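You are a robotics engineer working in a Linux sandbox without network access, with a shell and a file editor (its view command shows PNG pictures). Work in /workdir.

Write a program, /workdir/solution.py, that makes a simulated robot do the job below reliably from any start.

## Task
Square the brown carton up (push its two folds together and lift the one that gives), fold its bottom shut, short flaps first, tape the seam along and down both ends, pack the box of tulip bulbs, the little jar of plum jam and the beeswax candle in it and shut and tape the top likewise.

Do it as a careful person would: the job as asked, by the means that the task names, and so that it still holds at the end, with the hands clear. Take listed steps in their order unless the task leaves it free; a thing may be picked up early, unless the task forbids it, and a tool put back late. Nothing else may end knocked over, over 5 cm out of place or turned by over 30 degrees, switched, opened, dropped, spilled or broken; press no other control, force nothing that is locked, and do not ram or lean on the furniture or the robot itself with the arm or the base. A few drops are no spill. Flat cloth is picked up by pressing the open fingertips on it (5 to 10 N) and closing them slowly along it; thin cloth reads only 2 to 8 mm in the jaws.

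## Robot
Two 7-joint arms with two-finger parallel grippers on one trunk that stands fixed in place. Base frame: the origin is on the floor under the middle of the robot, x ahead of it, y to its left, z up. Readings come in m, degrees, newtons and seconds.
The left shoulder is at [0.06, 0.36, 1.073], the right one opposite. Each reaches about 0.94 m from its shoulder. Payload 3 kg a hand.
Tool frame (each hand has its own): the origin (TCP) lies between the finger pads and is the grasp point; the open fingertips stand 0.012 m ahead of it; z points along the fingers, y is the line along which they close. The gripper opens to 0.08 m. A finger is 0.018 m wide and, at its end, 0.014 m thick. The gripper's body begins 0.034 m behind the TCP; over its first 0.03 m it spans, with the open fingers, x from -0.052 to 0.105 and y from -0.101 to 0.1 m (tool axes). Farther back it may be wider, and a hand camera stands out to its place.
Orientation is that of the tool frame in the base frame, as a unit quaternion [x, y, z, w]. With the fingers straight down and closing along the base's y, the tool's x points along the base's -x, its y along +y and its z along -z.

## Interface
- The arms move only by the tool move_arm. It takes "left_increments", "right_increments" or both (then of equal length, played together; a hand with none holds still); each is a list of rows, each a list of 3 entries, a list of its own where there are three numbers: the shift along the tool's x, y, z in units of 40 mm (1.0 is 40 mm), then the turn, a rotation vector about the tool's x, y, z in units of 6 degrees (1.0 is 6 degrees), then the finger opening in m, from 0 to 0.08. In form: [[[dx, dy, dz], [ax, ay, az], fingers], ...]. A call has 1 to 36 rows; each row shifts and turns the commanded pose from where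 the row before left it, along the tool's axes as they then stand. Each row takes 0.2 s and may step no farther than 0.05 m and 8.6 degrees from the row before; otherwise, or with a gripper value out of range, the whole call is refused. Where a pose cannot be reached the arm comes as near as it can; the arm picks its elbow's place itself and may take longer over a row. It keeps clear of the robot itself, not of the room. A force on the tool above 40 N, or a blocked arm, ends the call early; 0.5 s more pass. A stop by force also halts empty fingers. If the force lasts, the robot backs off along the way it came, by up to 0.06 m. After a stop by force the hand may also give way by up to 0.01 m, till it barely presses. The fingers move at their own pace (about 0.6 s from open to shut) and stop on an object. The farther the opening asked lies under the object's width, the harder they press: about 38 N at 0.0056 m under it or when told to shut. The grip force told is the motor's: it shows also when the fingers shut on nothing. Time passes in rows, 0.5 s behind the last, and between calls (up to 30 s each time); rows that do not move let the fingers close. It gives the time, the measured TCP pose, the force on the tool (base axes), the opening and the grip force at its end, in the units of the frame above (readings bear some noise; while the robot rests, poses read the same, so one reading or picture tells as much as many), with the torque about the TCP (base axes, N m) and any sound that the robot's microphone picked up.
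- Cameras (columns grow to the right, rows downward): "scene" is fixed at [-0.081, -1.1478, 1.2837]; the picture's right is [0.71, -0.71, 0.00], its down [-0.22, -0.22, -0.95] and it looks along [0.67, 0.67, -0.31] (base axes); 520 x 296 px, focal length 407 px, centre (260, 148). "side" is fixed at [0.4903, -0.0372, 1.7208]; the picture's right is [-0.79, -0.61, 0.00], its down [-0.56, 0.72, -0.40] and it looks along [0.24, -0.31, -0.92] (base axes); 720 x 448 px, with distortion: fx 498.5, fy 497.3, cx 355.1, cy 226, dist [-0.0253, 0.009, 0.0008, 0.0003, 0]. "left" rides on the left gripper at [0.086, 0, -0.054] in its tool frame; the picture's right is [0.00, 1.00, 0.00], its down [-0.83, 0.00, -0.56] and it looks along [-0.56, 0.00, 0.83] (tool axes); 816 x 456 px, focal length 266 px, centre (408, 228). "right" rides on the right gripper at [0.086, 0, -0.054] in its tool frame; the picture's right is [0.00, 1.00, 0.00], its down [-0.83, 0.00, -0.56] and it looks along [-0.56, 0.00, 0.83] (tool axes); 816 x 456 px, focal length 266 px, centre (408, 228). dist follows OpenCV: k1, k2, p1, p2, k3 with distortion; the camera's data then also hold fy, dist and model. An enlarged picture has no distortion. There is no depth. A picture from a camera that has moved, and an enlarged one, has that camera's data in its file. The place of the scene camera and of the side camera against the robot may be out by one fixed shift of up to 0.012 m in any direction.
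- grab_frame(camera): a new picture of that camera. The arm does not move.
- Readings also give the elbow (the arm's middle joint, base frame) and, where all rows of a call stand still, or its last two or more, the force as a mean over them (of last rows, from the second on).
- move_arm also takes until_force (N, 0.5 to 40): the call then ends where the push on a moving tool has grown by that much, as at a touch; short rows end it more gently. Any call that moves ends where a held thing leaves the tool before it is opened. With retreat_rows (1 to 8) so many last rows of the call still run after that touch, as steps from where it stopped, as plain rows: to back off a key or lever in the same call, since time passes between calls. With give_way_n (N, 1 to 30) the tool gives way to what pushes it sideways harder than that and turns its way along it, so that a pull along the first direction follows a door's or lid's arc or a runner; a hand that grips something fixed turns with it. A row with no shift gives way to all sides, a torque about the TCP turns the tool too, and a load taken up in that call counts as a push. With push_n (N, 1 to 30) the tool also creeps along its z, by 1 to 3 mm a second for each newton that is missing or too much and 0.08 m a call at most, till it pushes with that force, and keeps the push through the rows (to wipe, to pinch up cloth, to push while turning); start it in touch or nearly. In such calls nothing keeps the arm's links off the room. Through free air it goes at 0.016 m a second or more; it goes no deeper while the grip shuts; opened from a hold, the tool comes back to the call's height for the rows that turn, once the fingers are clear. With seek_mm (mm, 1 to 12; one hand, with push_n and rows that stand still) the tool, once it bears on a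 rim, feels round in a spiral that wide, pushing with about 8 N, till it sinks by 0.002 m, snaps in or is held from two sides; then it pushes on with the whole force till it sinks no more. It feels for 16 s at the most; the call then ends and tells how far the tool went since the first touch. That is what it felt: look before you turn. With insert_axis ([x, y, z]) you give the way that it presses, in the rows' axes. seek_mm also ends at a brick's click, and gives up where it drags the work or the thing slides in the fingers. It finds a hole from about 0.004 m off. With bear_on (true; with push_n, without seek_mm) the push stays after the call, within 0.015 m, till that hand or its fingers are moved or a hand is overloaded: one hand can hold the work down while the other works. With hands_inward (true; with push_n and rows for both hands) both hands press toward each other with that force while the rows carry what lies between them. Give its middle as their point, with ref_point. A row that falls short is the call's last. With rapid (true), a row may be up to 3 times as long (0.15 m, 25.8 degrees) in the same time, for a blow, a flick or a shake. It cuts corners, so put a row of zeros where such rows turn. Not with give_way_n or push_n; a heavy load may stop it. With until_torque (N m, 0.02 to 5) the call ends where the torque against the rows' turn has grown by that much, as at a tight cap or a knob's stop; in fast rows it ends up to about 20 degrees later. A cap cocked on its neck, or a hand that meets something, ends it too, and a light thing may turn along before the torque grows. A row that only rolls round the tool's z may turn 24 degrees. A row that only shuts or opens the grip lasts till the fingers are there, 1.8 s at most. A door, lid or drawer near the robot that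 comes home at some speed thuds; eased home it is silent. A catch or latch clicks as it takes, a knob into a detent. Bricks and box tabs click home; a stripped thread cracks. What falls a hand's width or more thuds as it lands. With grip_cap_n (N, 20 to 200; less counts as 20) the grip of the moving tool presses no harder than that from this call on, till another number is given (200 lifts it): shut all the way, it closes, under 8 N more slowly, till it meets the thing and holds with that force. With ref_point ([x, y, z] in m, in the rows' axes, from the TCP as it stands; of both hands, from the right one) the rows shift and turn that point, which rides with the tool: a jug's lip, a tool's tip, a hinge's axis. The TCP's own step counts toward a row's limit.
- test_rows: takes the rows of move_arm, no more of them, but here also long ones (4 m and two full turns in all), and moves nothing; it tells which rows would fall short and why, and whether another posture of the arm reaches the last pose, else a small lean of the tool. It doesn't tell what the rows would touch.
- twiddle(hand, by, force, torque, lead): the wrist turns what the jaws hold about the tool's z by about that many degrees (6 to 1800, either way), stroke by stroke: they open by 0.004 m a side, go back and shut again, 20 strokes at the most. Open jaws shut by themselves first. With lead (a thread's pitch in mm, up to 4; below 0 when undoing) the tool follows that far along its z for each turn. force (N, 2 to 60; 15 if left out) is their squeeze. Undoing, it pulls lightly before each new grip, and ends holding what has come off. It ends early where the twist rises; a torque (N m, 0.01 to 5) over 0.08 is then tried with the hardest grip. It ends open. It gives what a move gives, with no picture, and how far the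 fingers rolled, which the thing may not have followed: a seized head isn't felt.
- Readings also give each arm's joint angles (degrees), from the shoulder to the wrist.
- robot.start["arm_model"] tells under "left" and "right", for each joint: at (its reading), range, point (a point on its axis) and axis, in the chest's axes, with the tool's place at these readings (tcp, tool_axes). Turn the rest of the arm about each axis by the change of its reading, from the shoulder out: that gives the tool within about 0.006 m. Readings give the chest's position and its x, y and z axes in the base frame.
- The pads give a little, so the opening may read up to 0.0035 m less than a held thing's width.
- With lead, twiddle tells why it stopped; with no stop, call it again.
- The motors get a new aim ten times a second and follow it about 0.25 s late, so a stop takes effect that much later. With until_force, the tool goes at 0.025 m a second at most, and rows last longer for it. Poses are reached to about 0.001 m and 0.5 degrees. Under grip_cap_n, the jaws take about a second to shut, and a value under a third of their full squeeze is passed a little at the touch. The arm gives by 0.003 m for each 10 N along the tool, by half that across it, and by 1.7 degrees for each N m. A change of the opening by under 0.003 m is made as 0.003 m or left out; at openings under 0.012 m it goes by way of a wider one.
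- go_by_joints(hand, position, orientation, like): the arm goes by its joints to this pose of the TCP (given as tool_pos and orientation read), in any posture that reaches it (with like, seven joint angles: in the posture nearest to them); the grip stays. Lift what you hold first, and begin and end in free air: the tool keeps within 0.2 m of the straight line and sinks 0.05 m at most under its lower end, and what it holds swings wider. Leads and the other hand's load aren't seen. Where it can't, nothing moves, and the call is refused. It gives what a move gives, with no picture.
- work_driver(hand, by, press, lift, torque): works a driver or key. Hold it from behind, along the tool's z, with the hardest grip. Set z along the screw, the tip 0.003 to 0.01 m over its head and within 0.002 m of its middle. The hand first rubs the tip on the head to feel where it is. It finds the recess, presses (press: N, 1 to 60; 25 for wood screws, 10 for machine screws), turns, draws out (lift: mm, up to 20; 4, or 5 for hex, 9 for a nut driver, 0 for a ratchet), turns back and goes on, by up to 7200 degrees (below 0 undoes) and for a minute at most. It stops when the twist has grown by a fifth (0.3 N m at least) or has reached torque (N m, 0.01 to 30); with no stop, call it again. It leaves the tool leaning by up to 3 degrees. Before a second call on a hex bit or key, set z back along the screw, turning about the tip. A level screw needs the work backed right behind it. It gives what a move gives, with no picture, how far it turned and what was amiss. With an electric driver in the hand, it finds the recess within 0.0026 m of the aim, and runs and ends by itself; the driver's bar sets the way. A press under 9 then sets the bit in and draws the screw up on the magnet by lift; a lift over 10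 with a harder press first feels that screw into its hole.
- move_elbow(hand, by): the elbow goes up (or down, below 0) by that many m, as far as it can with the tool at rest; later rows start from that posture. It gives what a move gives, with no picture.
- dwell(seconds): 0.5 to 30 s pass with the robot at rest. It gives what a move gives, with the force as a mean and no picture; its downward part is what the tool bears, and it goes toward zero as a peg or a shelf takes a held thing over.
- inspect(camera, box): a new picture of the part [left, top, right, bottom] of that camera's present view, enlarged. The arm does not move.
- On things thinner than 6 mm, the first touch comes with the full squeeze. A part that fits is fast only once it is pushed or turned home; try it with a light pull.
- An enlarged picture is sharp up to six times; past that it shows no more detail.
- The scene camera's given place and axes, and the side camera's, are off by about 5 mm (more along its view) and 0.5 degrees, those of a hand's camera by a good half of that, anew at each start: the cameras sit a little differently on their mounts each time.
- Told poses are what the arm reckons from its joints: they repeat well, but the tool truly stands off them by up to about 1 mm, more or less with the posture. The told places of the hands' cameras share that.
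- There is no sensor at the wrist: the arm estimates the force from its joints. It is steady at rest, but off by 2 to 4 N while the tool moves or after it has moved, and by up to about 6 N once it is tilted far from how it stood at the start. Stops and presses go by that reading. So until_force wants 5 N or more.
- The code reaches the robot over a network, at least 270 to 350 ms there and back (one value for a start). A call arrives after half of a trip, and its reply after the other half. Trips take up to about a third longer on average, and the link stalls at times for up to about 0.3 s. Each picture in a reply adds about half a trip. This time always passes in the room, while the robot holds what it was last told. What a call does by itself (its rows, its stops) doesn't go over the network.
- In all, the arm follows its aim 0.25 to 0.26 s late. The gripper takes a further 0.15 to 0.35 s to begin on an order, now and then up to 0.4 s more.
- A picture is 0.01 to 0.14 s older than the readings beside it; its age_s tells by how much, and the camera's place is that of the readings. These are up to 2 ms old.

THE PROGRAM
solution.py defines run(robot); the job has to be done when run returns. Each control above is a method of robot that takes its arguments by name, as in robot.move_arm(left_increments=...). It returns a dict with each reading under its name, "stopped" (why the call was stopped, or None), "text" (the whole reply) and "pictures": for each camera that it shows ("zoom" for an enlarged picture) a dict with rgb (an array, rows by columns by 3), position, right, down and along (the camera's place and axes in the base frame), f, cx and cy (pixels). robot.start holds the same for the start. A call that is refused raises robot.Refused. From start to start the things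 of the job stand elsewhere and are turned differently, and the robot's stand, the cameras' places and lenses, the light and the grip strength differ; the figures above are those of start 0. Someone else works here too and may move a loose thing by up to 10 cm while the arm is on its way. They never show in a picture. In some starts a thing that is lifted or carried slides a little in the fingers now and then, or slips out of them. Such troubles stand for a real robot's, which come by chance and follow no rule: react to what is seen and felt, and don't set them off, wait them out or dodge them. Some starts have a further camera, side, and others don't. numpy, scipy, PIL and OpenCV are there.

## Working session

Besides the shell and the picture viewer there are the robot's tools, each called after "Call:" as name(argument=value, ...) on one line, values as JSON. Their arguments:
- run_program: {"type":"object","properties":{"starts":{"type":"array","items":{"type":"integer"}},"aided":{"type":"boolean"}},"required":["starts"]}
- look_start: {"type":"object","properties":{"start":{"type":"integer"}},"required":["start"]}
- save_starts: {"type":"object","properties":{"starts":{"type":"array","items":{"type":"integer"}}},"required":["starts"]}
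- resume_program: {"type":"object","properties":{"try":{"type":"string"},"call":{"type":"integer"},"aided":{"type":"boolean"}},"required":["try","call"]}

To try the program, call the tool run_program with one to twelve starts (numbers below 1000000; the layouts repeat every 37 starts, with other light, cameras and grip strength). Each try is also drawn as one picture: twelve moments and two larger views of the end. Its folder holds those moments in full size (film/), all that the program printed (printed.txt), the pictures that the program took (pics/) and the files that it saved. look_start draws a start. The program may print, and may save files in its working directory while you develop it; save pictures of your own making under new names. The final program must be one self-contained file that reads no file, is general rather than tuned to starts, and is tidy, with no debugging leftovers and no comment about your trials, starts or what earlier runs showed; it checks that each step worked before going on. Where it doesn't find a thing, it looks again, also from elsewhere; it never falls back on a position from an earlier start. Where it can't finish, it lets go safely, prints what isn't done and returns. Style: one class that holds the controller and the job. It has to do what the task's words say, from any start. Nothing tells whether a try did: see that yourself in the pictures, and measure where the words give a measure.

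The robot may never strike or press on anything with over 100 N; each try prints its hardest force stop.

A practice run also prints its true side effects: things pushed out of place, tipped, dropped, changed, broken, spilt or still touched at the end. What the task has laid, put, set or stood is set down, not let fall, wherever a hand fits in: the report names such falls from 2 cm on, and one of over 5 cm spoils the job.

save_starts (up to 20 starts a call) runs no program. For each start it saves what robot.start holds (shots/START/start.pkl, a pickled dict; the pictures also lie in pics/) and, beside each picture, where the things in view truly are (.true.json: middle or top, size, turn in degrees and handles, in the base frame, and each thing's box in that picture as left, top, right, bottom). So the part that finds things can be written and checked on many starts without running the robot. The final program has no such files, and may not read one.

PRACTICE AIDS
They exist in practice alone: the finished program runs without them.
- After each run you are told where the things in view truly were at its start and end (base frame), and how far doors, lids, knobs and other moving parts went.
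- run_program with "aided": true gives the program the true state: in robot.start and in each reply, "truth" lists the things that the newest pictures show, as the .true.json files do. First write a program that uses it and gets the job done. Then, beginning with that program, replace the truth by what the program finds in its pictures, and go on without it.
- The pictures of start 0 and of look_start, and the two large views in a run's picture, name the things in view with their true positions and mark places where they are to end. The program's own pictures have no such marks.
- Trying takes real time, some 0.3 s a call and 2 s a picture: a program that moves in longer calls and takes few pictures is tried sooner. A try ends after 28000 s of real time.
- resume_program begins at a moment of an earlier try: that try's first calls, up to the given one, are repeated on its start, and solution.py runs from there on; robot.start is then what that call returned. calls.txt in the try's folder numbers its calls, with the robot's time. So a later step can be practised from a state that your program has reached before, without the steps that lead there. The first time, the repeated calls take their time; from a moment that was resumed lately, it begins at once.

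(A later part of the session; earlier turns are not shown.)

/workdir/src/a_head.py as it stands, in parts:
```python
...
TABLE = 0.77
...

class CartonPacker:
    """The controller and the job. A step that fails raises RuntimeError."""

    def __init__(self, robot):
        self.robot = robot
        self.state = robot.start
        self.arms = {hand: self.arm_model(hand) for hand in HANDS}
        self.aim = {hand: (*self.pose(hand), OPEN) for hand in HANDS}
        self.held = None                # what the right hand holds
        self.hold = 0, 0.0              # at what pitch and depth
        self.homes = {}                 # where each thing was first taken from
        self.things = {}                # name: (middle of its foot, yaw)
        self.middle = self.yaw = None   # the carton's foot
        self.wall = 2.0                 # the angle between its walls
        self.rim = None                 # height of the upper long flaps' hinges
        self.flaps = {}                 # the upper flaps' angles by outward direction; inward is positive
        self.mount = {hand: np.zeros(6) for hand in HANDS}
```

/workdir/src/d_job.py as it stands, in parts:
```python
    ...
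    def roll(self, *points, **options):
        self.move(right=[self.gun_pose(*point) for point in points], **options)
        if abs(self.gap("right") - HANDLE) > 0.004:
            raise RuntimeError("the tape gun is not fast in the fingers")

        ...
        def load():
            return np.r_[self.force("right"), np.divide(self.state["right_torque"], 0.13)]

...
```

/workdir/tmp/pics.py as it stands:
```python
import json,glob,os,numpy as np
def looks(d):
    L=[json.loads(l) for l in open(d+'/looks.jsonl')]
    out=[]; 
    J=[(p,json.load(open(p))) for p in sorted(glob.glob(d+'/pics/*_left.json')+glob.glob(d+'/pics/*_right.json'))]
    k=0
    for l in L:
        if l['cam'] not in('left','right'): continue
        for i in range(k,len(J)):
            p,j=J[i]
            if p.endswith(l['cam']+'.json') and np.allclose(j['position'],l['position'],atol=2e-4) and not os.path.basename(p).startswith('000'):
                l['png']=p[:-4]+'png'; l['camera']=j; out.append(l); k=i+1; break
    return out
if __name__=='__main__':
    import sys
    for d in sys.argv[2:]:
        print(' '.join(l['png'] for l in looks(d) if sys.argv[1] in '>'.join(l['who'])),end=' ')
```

View /workdir/tmp/m1.png

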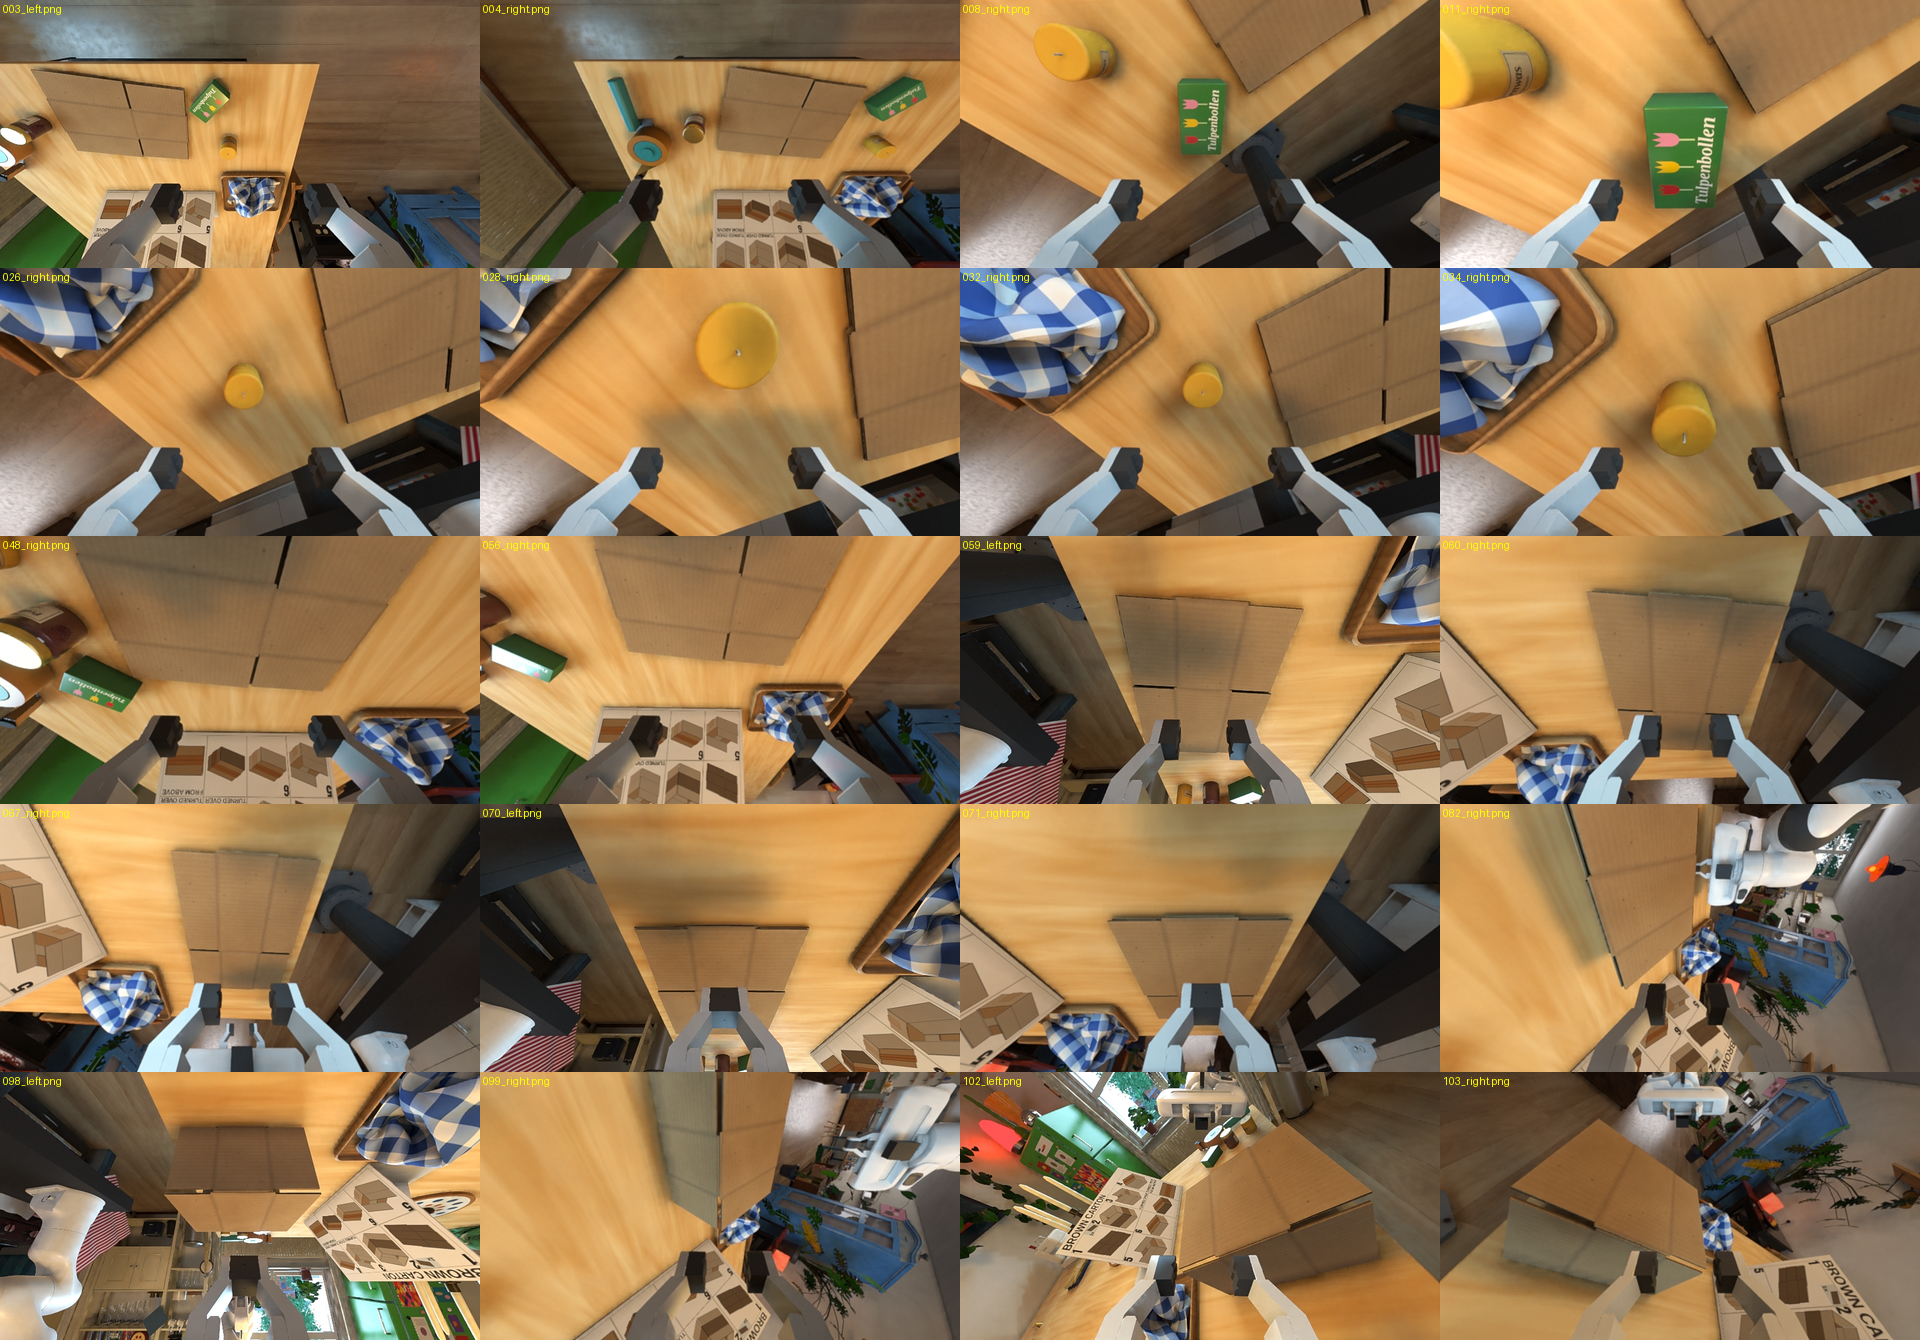

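View /workdir/tmp/m2.png

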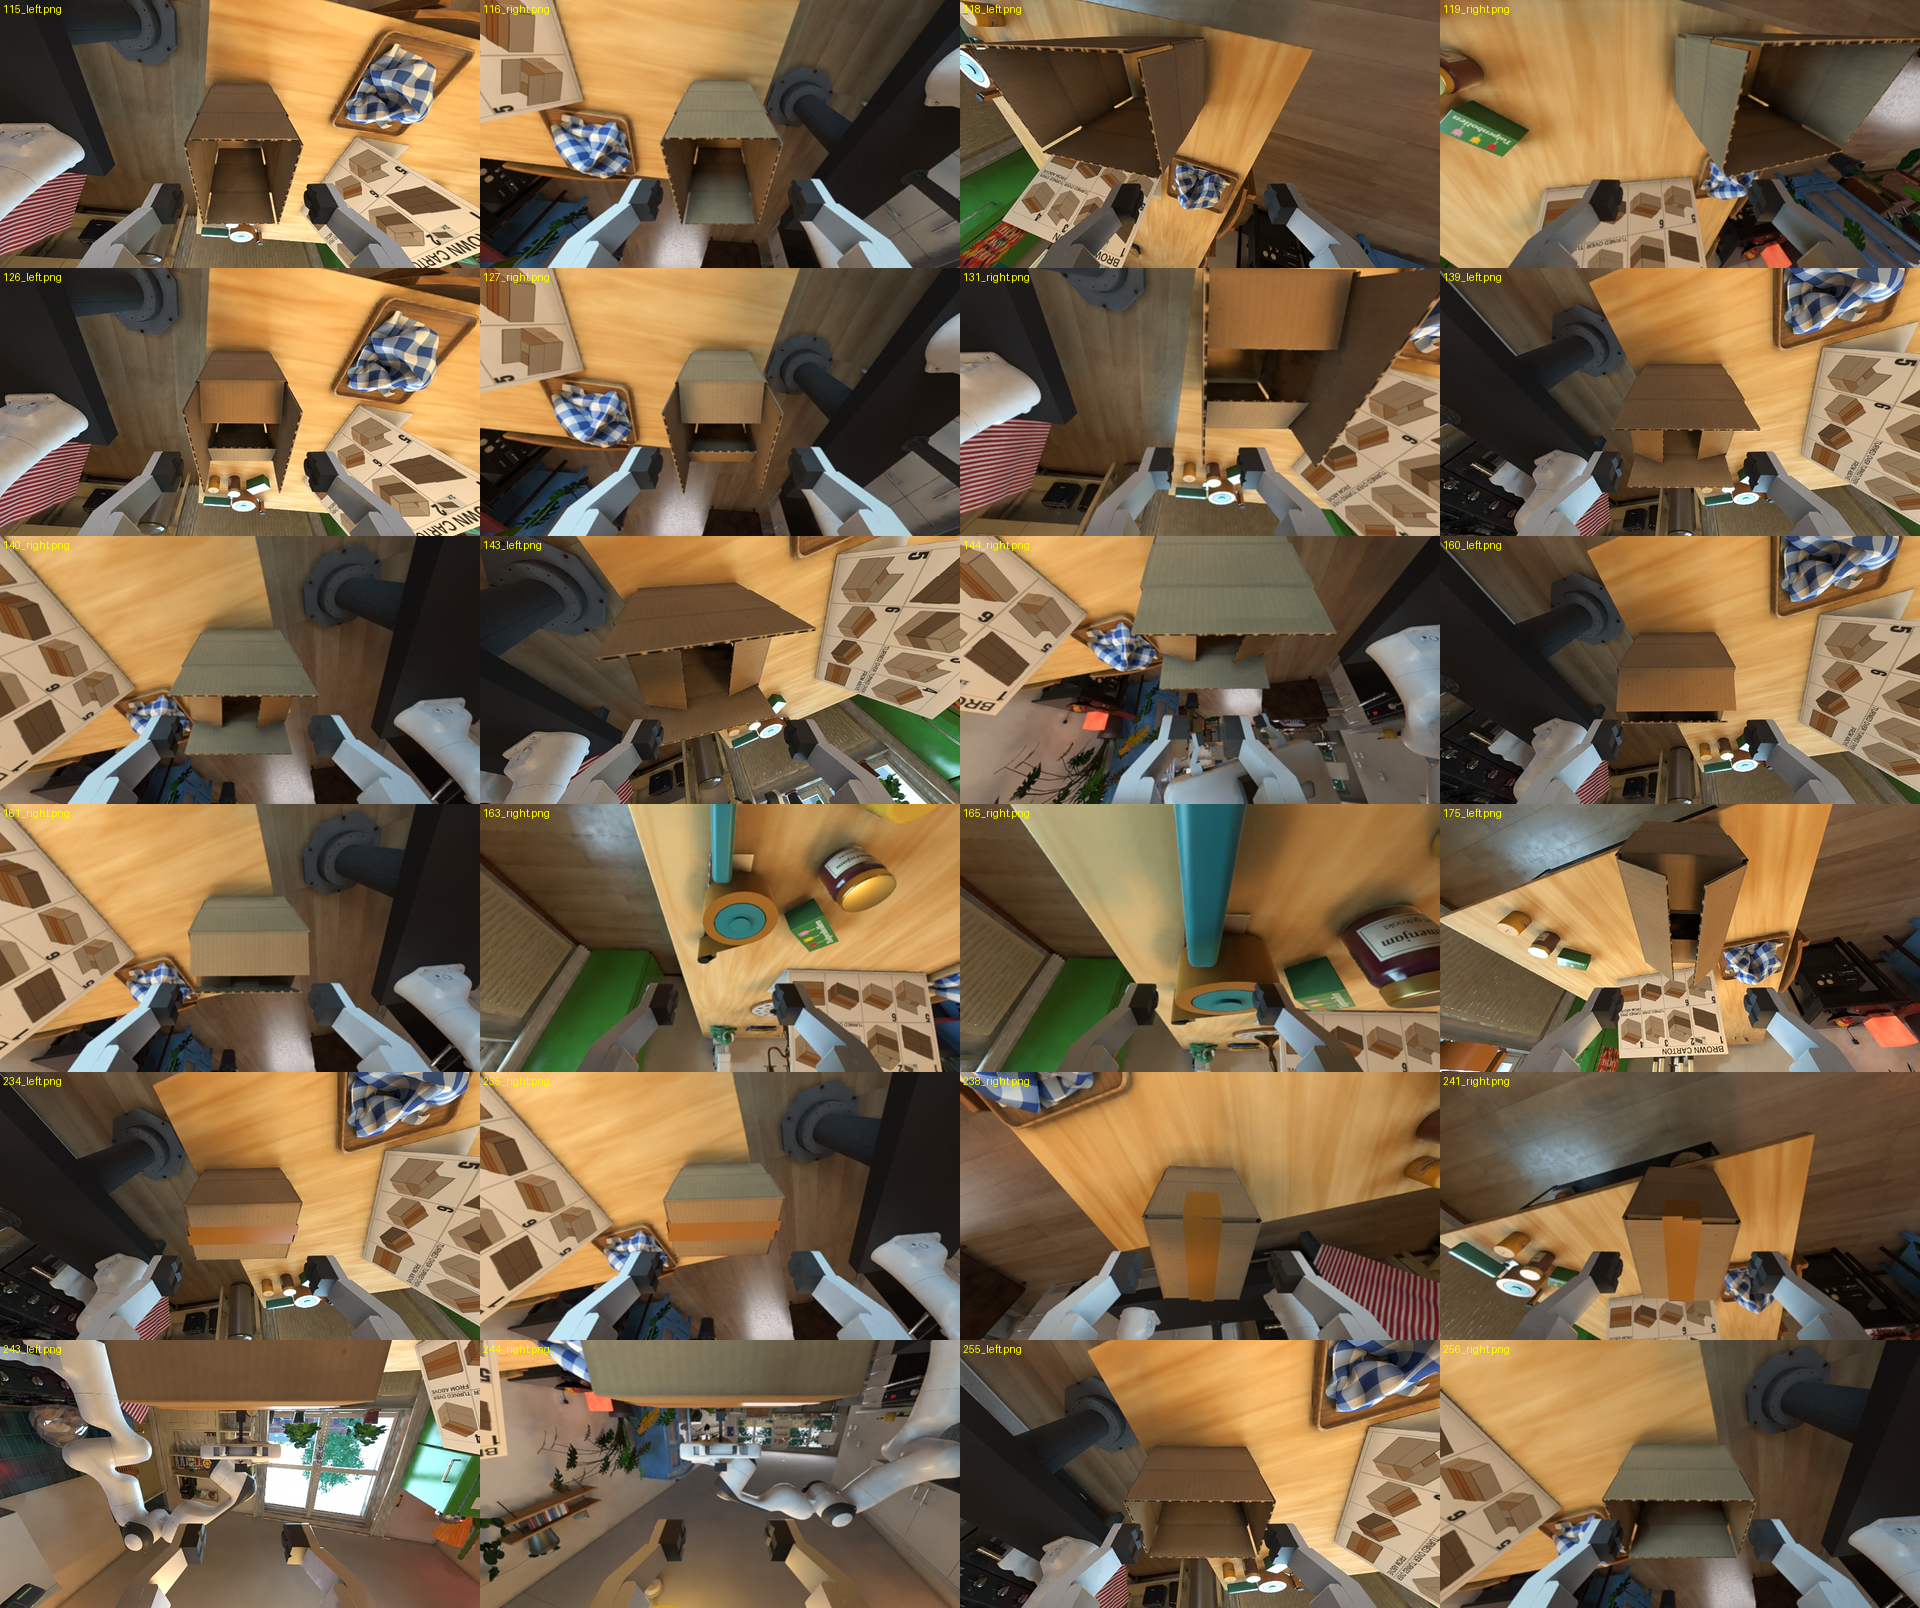

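View /workdir/tmp/m3.png

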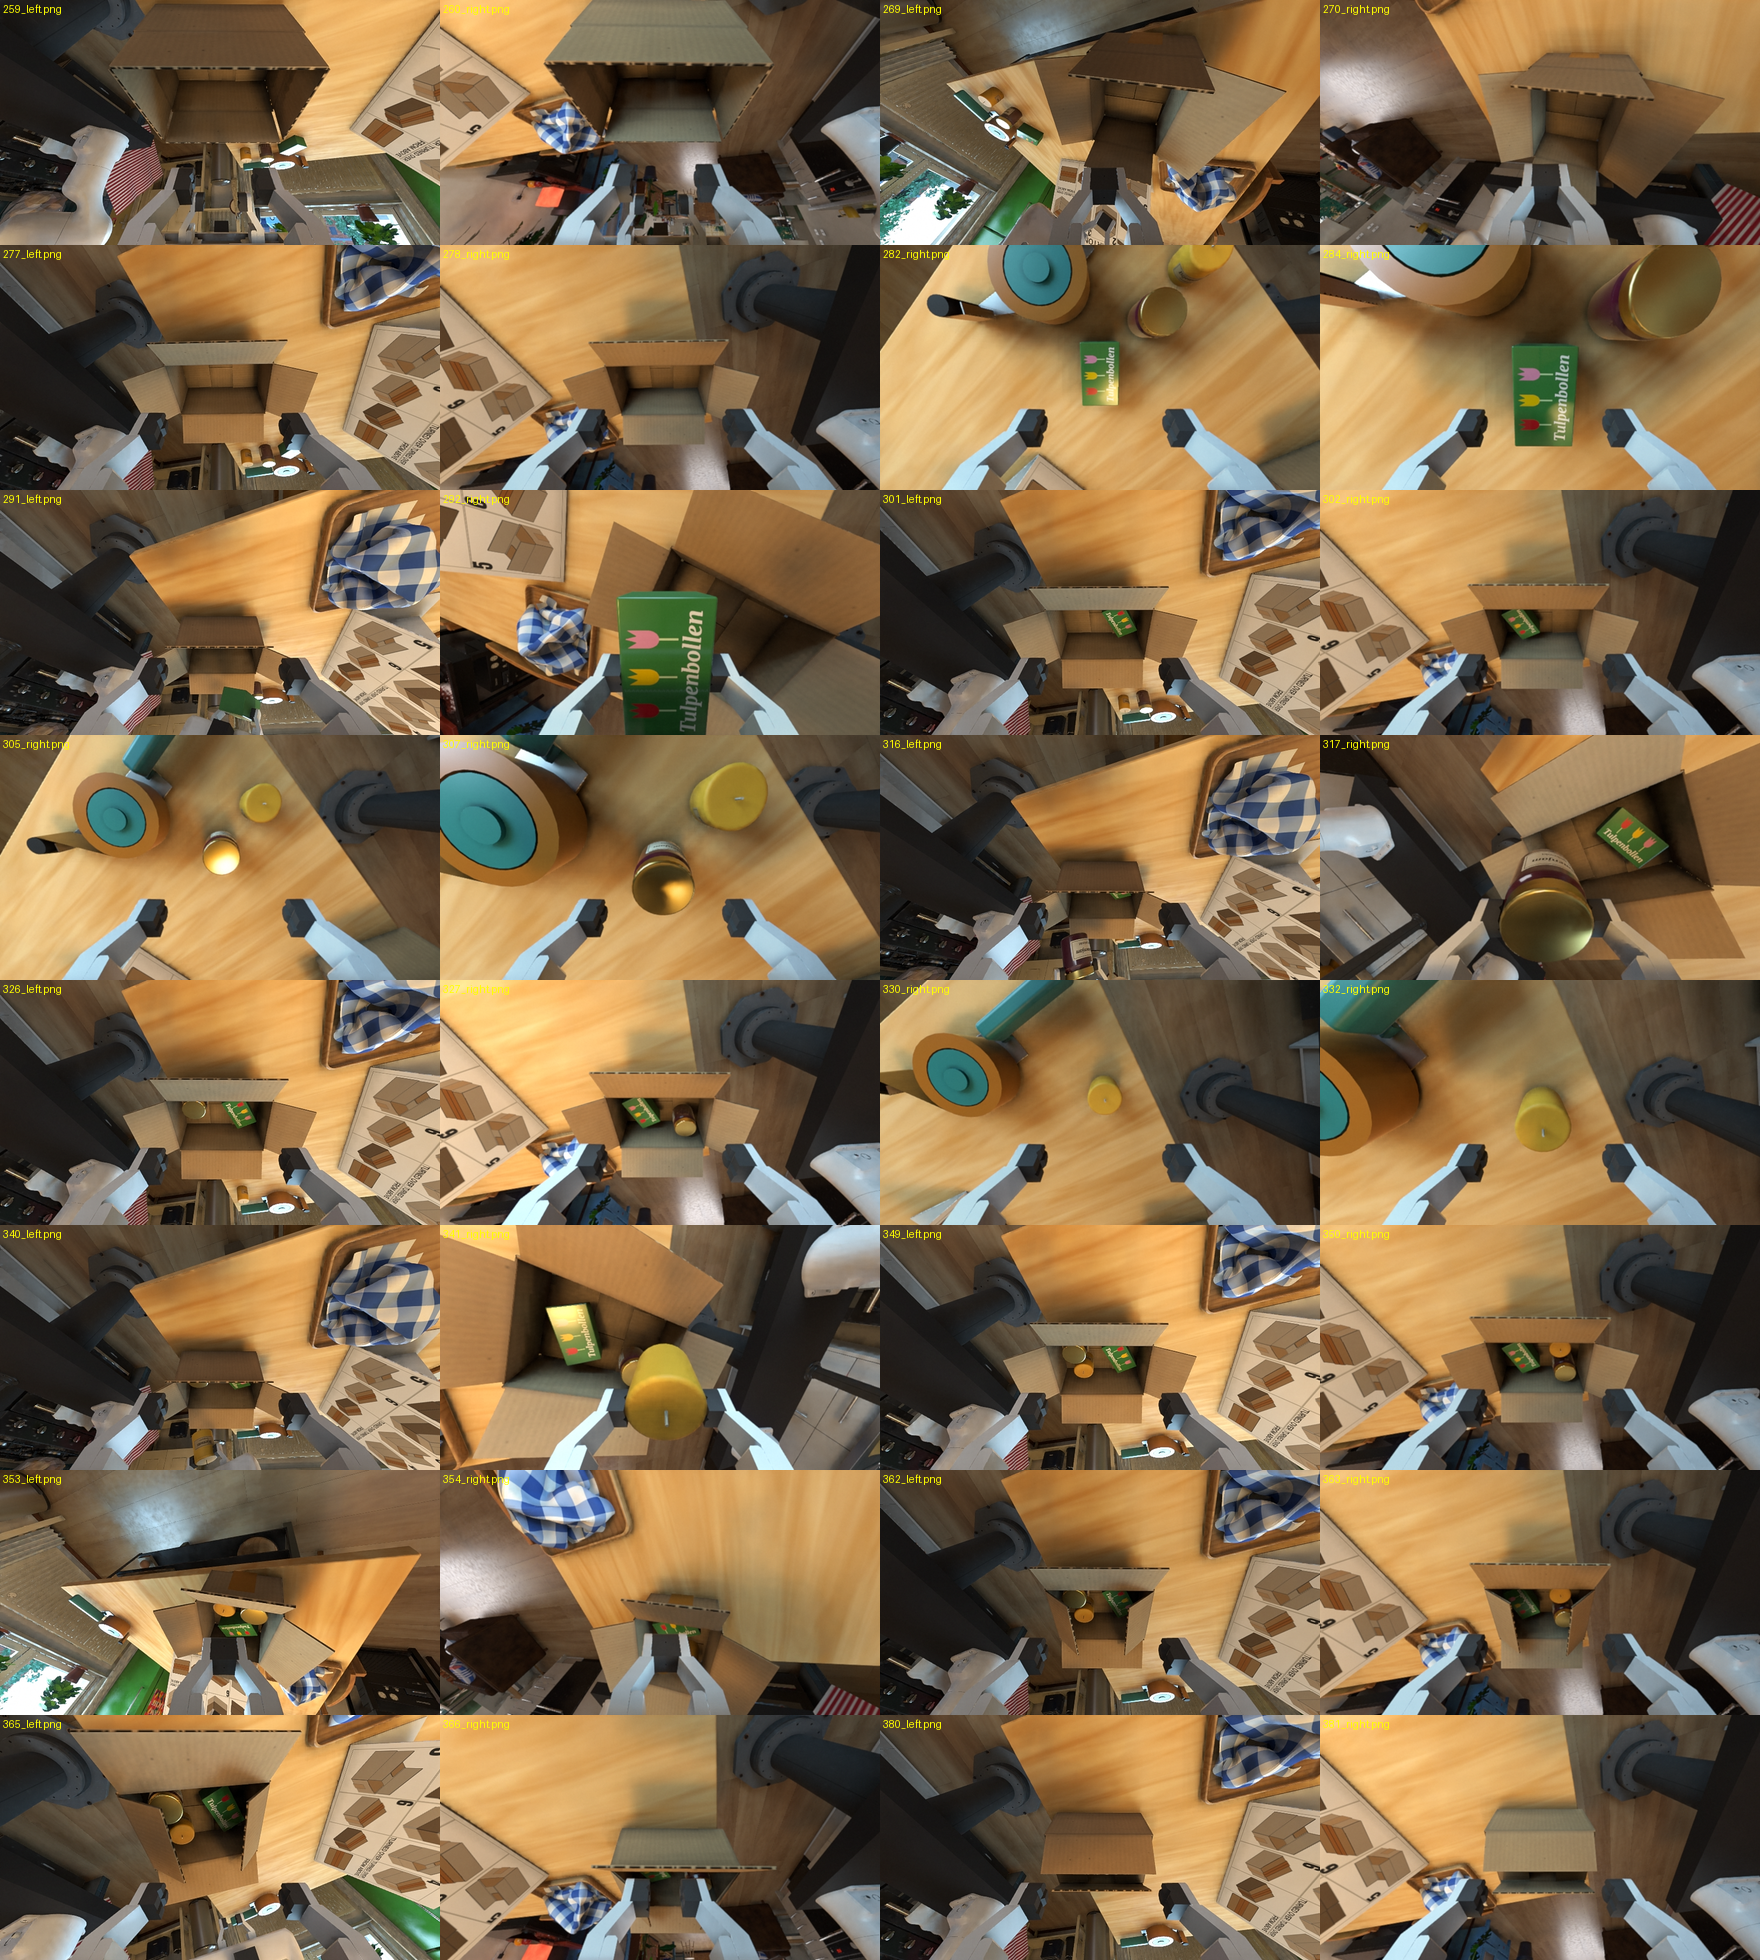

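```bash
cd /workdir && python3 - <<'E'
import pickle,numpy as np,cv2
from scipy.spatial.transform import Rotation as R
rows=[]
for s in range(0,37,3):
    st=pickle.load(open('shots/%d/start.pkl'%s,'rb'))
    for h in ('left','right'):
        p=st['pictures'][h]; P=np.array(st[h+'_tool_pos']); Q=R.from_quat(st[h+'_orientation']).as_matrix()
        print(s,h,np.round(Q.T@(p['position']-P),4),np.round(Q.T@p['along'],3),np.round(Q.T@p['right'],3),p['f'],p['cx'],p['cy'],p['rgb'].shape,p['rgb'].dtype,[k for k in p if k not in('rgb','position','right','down','along','f','cx','cy')], st[h+'_finger_gap'])
        if h=='right' and s<18: rows.append(p['rgb'][280:456,200:616])
im=np.vstack([np.hstack(rows[i:i+2]) for i in (0,2,4)])
cv2.imwrite('tmp/m.png',cv2.resize(im[...,::-1],None,fx=2,fy=2,interpolation=cv2.INTER_CUBIC))
E
```

```text
0 left [ 0.0847  0.0002 -0.0544] [-0.561 -0.002  0.828] [-0.     1.     0.002] 266.0 408.0 228.0 (456, 816, 3) uint8 ['age_s'] 0.08
0 right [ 0.0861  0.0003 -0.0544] [-0.561 -0.001  0.828] [0.    1.    0.001] 266.0 408.0 228.0 (456, 816, 3) uint8 ['age_s'] 0.08
3 left [ 0.0853 -0.0011 -0.0542] [-0.563  0.     0.827] [-0.  1. -0.] 266.0 408.0 228.0 (456, 816, 3) uint8 ['age_s'] 0.08
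3 right [ 0.086   0.0002 -0.0544] [-0.563  0.001  0.827] [ 0.001  1.    -0.001] 266.0 408.0 228.0 (456, 816, 3) uint8 ['age_s'] 0.08
6 left [ 0.0851 -0.0007 -0.0541] [-0.562  0.     0.827] [-0.001  1.    -0.001] 266.0 408.0 228.0 (456, 816, 3) uint8 ['age_s'] 0.08
6 right [ 0.0863  0.0003 -0.0547] [-0.561  0.     0.828] [-0.001  1.    -0.001] 266.0 408.0 228.0 (456, 816, 3) uint8 ['age_s'] 0.08
9 left [ 0.0869 -0.001  -0.054 ] [-0.561  0.002  0.828] [ 0.001  1.    -0.001] 266.0 408.0 228.0 (456, 816, 3) uint8 ['age_s'] 0.0799
9 right [ 0.0859  0.0001 -0.0542] [-0.562  0.001  0.827] [ 0.001  1.    -0.   ] 266.0 408.0 228.0 (456, 816, 3) uint8 ['age_s'] 0.0799
12 left [ 0.0876 -0.0006 -0.0541] [-0.563 -0.001  0.826] [-0.002  1.    -0.   ] 266.0 408.0 228.0 (456, 816, 3) uint8 ['age_s'] 0.0801
12 right [ 0.0858  0.     -0.0543] [-0.564 -0.001  0.826] [-0.     1.     0.001] 266.0 408.0 228.0 (456, 816, 3) uint8 ['age_s'] 0.0801
15 left [ 0.0847  0.0013 -0.0542] [-0.562 -0.     0.827] [0.001 1.    0.001] 266.0 408.0 228.0 (456, 816, 3) uint8 ['age_s'] 0.08
15 right [ 0.0867  0.0004 -0.0543] [-0.562 -0.001  0.827] [0.    1.    0.002] 266.0 408.0 228.0 (456, 816, 3) uint8 ['age_s'] 0.08
18 left [ 0.0858 -0.0017 -0.0538] [-0.564  0.     0.826] [0. 1. 0.] 266.0 408.0 228.0 (456, 816, 3) uint8 ['age_s'] 0.0799
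18 right [ 0.0857  0.0004 -0.054 ] [-0.565  0.     0.825] [0.001 1.    0.001] 266.0 408.0 228.0 (456, 816, 3) uint8 ['age_s'] 0.0799
21 left [ 0.0882  0.0002 -0.054 ] [-0.562 -0.     0.827] [-0.  1.  0.] 266.0 408.0 228.0 (456, 816, 3) uint8 ['age_s'] 0.08
21 right [ 0.0859 -0.0005 -0.0543] [-0.562  0.     0.827] [ 0.  1. -0.] 266.0 408.0 228.0 (456, 816, 3) uint8 ['age_s'] 0.08
24 left [ 0.0881  0.001  -0.0542] [-0.561 -0.001  0.828] [-0.     1.     0.001] 266.0 408.0 228.0 (456, 816, 3) uint8 ['age_s'] 0.08
24 right [ 0.0861 -0.0008 -0.0546] [-0.562 -0.001  0.828] [0.    1.    0.001] 266.0 408.0 228.0 (456, 816, 3) uint8 ['age_s'] 0.08
27 left [ 0.0873 -0.001  -0.0544] [-0.562  0.     0.827] [ 0.  1. -0.] 266.0 408.0 228.0 (456, 816, 3) uint8 ['age_s'] 0.08
27 right [ 0.0857 -0.0001 -0.0542] [-0.563  0.     0.826] [0.001 1.    0.   ] 266.0 408.0 228.0 (456, 816, 3) uint8 ['age_s'] 0.08
30 left [ 0.0851  0.0011 -0.0542] [-0.561  0.     0.828] [-0.002  1.    -0.002] 266.0 408.0 228.0 (456, 816, 3) uint8 ['age_s'] 0.0799
30 right [ 0.0871  0.0001 -0.0543] [-0.561  0.     0.828] [-0.002  1.    -0.002] 266.0 408.0 228.0 (456, 816, 3) uint8 ['age_s'] 0.0799
33 left [ 0.0851 -0.0004 -0.0544] [-0.562  0.001  0.827] [ 0.001  1.    -0.001] 266.0 408.0 228.0 (456, 816, 3) uint8 ['age_s'] 0.08
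33 right [ 0.0863  0.0005 -0.0542] [-0.562  0.002  0.827] [ 0.001  1.    -0.002] 266.0 408.0 228.0 (456, 816, 3) uint8 ['age_s'] 0.08
36 left [ 0.0879 -0.0005 -0.0539] [-0.562  0.     0.827] [-0.  1. -0.] 266.0 408.0 228.0 (456, 816, 3) uint8 ['age_s'] 0.0801
36 right [ 0.0857 -0.0005 -0.0547] [-0.562  0.     0.827] [-0.001  1.    -0.   ] 266.0 408.0 228.0 (456, 816, 3) uint8 ['age_s'] 0.0801
```

View /workdir/tmp/m.png

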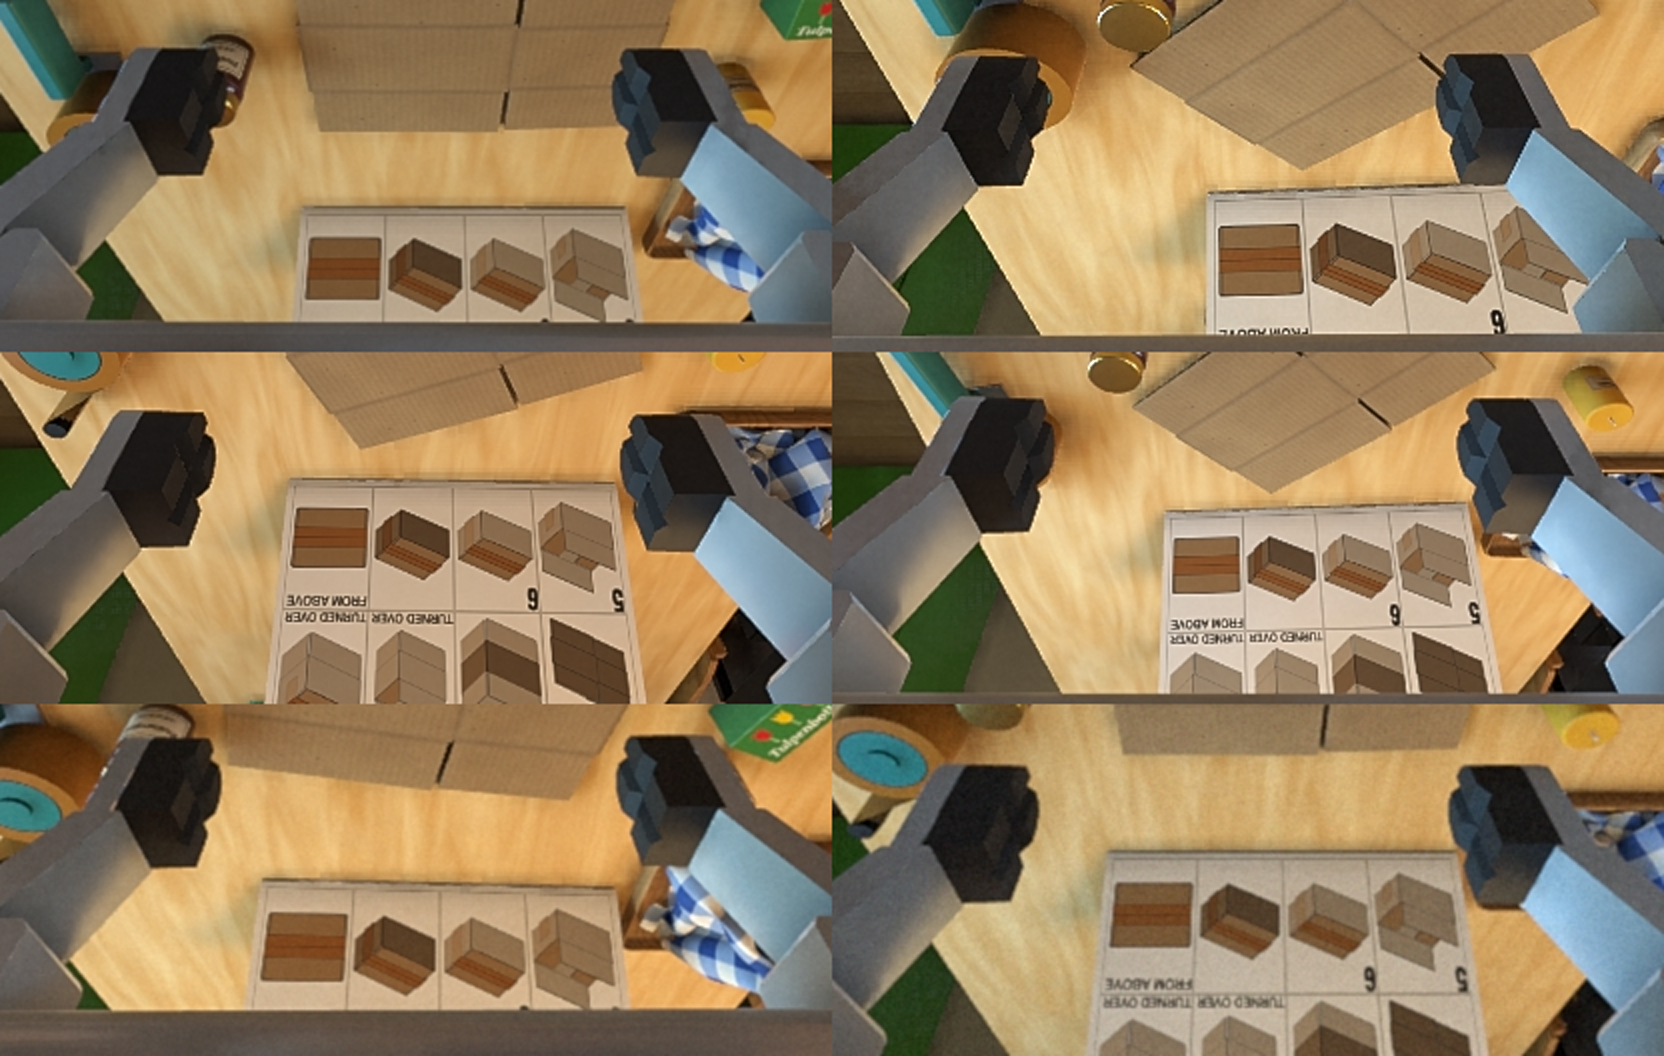

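```bash
cd /workdir && mkdir -p vis && cat > vis/data.py <<'E'
import sys,os,glob,pickle,json,numpy as np,cv2
sys.path.insert(0,'/workdir/tmp'); sys.path.insert(0,'/workdir')
from pics import looks
def wrap(d,p=360): return (d+p/2)%p-p/2
def hd(y): return np.array([np.cos(np.radians(y)),np.sin(np.radians(y)),0])
TN={"box of tulip bulbs":"box of tulip bulbs","jar of plum jam":"little jar of plum jam","beeswax candle":"beeswax candle","tape gun":"teal tape gun"}
def picture(e):
    c=e['camera']; p={k:np.array(c[k]) if isinstance(c[k],list) else c[k] for k in('position','right','down','along','f','cx','cy')}
    p['rgb']=cv2.imread(e['png'])[...,::-1].copy(); return p
def true_carton(T,rim,yaw0):
    """x,y,yaw,wall,flaps"""
    try:
        if rim is None:
            c=T["brown carton inside"]; y=c["yaw"]
            F=T["brown carton front bottom flap"]; ax=F["axis"]; y2=y+wrap(np.degrees(np.arctan2(ax[1],ax[0]))-y,180); y=(y+y2)/2
            m=np.array([*T["brown carton"]["centre"][:2],0.77])+0.07*hd(y)
            w=(T.get("brown carton left wall") or T["brown carton right wall"])["now"]
            return np.array([m[0],m[1],y,w])
        e="top" if rim<0.12 else "bottom"
        F=[T["brown carton %s %s flap"%(k,e)] for k in("left","right","front","back")]
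        P=np.array([t["pivot"] for t in F]); m=P.mean(0); d=P[1]-P[0]
        y=yaw0+wrap(np.degrees(np.arctan2(d[1],d[0]))-yaw0,180); d=P[3]-P[2]; w=(np.degrees(np.arctan2(d[1],d[0]))-y)%180
        fl={}
        for t,p in zip(F,P):
            d=p-m; fl[int(round((np.degrees(np.arctan2(d[1],d[0]))-y)/90)%4)*90]=t["now"]
        return np.array([m[0],m[1],y,w]+[fl[k] for k in(0,90,180,270)])
    except KeyError: return None
def groups(run):
    """looks taken together"""
    L=looks(run); G=[]; T={}
    for e in L:
        if G and G[-1][-1]['n']==e['n']-1 and G[-1][-1]['who']==e['who']: G[-1].append(e)
        else: G.append([e])
    for g in G:
        t={}
        for e in g: t.update(e['truth'])
        T=dict(T); T.update(t)
        for e in g: e['T']=T; e['Tnow']=t; e['run']=run
    return G
def runs(pat='07[3-8]*'): return sorted(d for d in glob.glob('/workdir/runs/'+pat) if os.path.exists(d+'/looks.jsonl'))
def load(pat='07[3-8]*'):
    out={}
    for r in runs(pat):
        f=r+'/groups.pkl'
        if not os.path.exists(f): pickle.dump(groups(r),open(f,'wb'))
        out[os.path.basename(r)]=pickle.load(open(f,'rb'))
    return out
if __name__=='__main__':
    for k,G in load().items(): print(k,len(G),G[0][0]['n'] if G else None, G[0][0]['who'] if G else '')
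E
python3 vis/data.py; grep -h "JUMP\|MOVED" runs/07[3-8]*/log.txt | cut -c1-150 | head -60
```

```text
073_start1 28 124 ['find_thing', 'look']
074_start1 3 124 ['find_thing', 'look']
075_start1 3 124 ['find_thing', 'look']
076_start0 52 3 ['find_all', 'look']
076_start2 44 3 ['find_all', 'look']
076_start26 46 3 ['find_all', 'look']
076_start3 47 3 ['find_all', 'look']
076_start4 5 3 ['find_all', 'look']
076_start5 21 3 ['find_all', 'look']
077_start4 59 3 ['find_all', 'look']
077_start5 52 3 ['find_all', 'look']
077_start6 50 2 ['find_all', 'look']
077_start8 59 3 ['find_all', 'look']
077_start9 50 3 ['find_all', 'look']
078_start10 55 2 ['find_all', 'look']
078_start11 53 2 ['find_all', 'look']
078_start5 55 3 ['find_all', 'look']
078_start8 60 3 ['find_all', 'look']
JUMP beeswax candle [0.73, -0.1, 0.797] -90.0 [0.781, -0.128, 0.797] -89.0 0
MOVED beeswax candle 0.059539902586416824
MOVED carton 0.026472863464310034
JUMP little jar of plum jam [0.555, -0.108, 0.811] 94.0 [0.567, -0.106, 0.811] 92.0 0
JUMP box of tulip bulbs [0.653, -0.019, 0.791] -38.0 [0.688, 0.031, 0.791] -39.0 0
JUMP box of tulip bulbs [0.688, 0.031, 0.791] -39.0 [0.699, 0.045, 0.79] -39.0 0
JUMP box of tulip bulbs [0.699, 0.045, 0.79] -39.0 [0.688, 0.031, 0.796] -39.0 90
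JUMP box of tulip bulbs [0.688, 0.031, 0.796] -39.0 [0.703, 0.049, 0.796] -43.0 90
MOVED box of tulip bulbs 0.08440379138403674
MOVED carton 0.09949176946874662
MOVED carton 0.09949176946874662
MOVED carton 0.09949176946874662
MOVED carton 0.09949176946874662
MOVED carton 0.09949176946874662
MOVED carton 0.09949176946874662
MOVED carton 0.09949176946874662
MOVED carton 0.09949176946874662
MOVED carton 0.09949176946874662
MOVED carton 0.09949176946874662
MOVED carton 0.09949176946874662
MOVED carton 0.09949176946874662
MOVED carton 0.09949176946874662
MOVED carton 0.09949176946874662
MOVED carton 0.09949176946874662
MOVED carton 0.09949176946874662
MOVED carton 0.09949176946874662
MOVED carton 0.09949176946874662
MOVED carton 0.09949176946874662
MOVED carton 0.09949176946874662
MOVED carton 0.09949176946874662
MOVED carton 0.09949176946874662
MOVED carton 0.09949176946874662
MOVED carton 0.09949176946874662
JUMP beeswax candle [0.79, -0.539, 0.797] -120.0 [0.801, -0.488, 0.797] -118.0 0
MOVED beeswax candle 0.052172789842982376
JUMP beeswax candle [0.753, -0.065, 0.797] -94.0 [0.797, -0.103, 0.797] -94.0 0
MOVED beeswax candle 0.05813776741499456
```

```bash
cd /workdir && python3 - <<'E'
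s=open('src/a_head.py').read()
i=s.index('class CartonPacker')
open('src/a_head.py','w').write(s[:i].rstrip()+'\n')
open('src/a_start.py','w').write('\n\n'+s[i:])
E
cat > vis/geo.py <<'E'
from data import *
from scipy.spatial.transform import Rotation
from scipy.optimize import least_squares
UP=np.array([0,0,1.]); TABLE=0.77
G0=dict(t=0.0035,L=0.2,S=0.14,hl=0.048,hs=0.044,fl=0.071,fs=0.071,ml=0.002,ms=0.002,z0=0.0,hinge=0.5)
def panels(p,rim,g=G0):
    x,y,yaw,wall=p[:4]; a,n=hd(yaw),hd(yaw+90); w=np.radians(wall); t=g['t']
    if rim is None:
        across,axis=a*np.cos(w)+UP*np.sin(w),n; centre=np.array([x,y,TABLE+t+g['z0']])+(across-a)*g['S']/2; flaps=[0]*4
    else:
        across,axis=hd(yaw+wall),UP; centre=np.array([x,y,TABLE+rim-0.048]); flaps=p[4:]
    B=[]
    for k,(off,along,half,fl,m) in enumerate([(a*g['L']/2,across*g['S']/2,g['hs'],g['fs'],g['ms']),(across*g['S']/2,a*g['L']/2,g['hl'],g['fl'],g['ml'])]*2):
        off=off*(1 if k<2 else -1); out=np.cross(along,axis); out*=np.sign(out@off)/np.linalg.norm(out)
        mid=centre+off+out*t/2; B.append([mid,along,axis*half,out*t/2])
        for end,ang in ((1,flaps[k]),(-1,0))[:1+(rim is None or rim>0.12)]:
            c,s=np.cos(np.radians(ang)),np.sin(np.radians(ang)); d=axis*end*c-out*s; f=out*c+axis*end*s
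            h=mid+axis*end*half+(g['hinge']-0.5)*t*(out-f)
            B.append([h+d*fl/2,along*(1-m/np.linalg.norm(along)),d*fl/2,f*t/2])
    return np.array(B)
def samples(B,sp=0.006):
    own,loc,di=[],[],[]
    for i,b in enumerate(B):
        for d in range(3):
            c=int(round(2*np.linalg.norm(b[1+d])/sp-0.2))
            for u in(-1,1):
                for v in(-1,1):
                    for s in (np.arange(c)+.5)/c*2-1: own.append(i); di.append(d); loc.append(np.roll([s,u,v],d))
    return np.array(own),np.array(loc),np.array(di)
def points(B,S):
    own,loc,di=S; return B[own,0]+np.einsum('mi,mij->mj',loc,B[own,1:]),B[own,1+di]
def visible(eye,P,B):
    inv=np.linalg.inv(B[:,1:]); lim=1-0.0002/np.linalg.norm(B[:,1:],axis=2)
    o=np.einsum('mbi,bij->mbj',P[:,None]-B[:,0],inv); d=np.einsum('mi,bij->mbj',eye-P,inv)+1e-12
    t1,t2=(-lim-o)/d,(lim-o)/d
    return ~((np.maximum(np.minimum(t1,t2).max(2),0)<np.minimum(np.maximum(t1,t2).min(2),1)).any(1))
def cam(p,c=np.zeros(6)):
    A=np.column_stack([p['right'],p['down'],p['along']]); return p['position']+A@c[:3],A@Rotation.from_rotvec(c[3:]).as_matrix()
def proj(p,P,c=np.zeros(6)):
    e,A=cam(p,c); l=(P-e)@A; return l[:,:2]/np.maximum(l[:,2:],1e-3)*p['f']+[p['cx']-.5,p['cy']-.5]
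def draw(p,uv,z=2,box=None):
    im=cv2.resize(p['rgb'],None,fx=z,fy=z,interpolation=cv2.INTER_CUBIC)
    for u in uv:
        if np.abs(u).max()<2000: cv2.circle(im,tuple(np.round(((u+.5)*z-.5)*16).astype(int)),12,(0,255,255),-1,cv2.LINE_AA,4)
    if box: im=im[box[1]*z:box[3]*z,box[0]*z:box[2]*z]
    return im
if __name__=='__main__':
    G=load('078_start5')['078_start5']; ims=[]
    for n,box in((91,(280,110,560,400)),(101,(280,110,560,400)),(236,(220,150,600,390)),(77,(260,60,580,300))):
        g=[g for g in G if g[0]['n']==n][0]; e=g[0]; p=picture(e); tr=true_carton(e['T'],e['rim'],e['yaw']); print(tr)
        B=panels(tr,e['rim']); P,_=points(B,samples(B)); v=visible(p['position'],P,B)
        ims.append(draw(p,proj(p,P[v]),3,box))
    W=max(ims[0].shape[1]*2,ims[2].shape[1]+ims[3].shape[1]); pad=lambda r:np.pad(r,((0,0),(0,W-r.shape[1]),(0,0)))
    cv2.imwrite('/workdir/tmp/m.png',np.vstack([pad(np.hstack(ims[:2])),pad(np.hstack(ims[2:]))])[...,::-1])
E
cd vis && python3 geo.py
```

```text
[  0.63525     -0.13375    -80.39905924  90.05895232   0.
   0.          -0.           0.        ]
[  0.63475     -0.1305     -80.12216371  89.32256418  73.
   0.          68.5          0.        ]
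[  0.6335      -0.1305     -16.29404746  92.16085691 -59.2
 -58.3        -57.3        -60.1       ]
[  0.677  -0.198 -90.     89.8  ]
```

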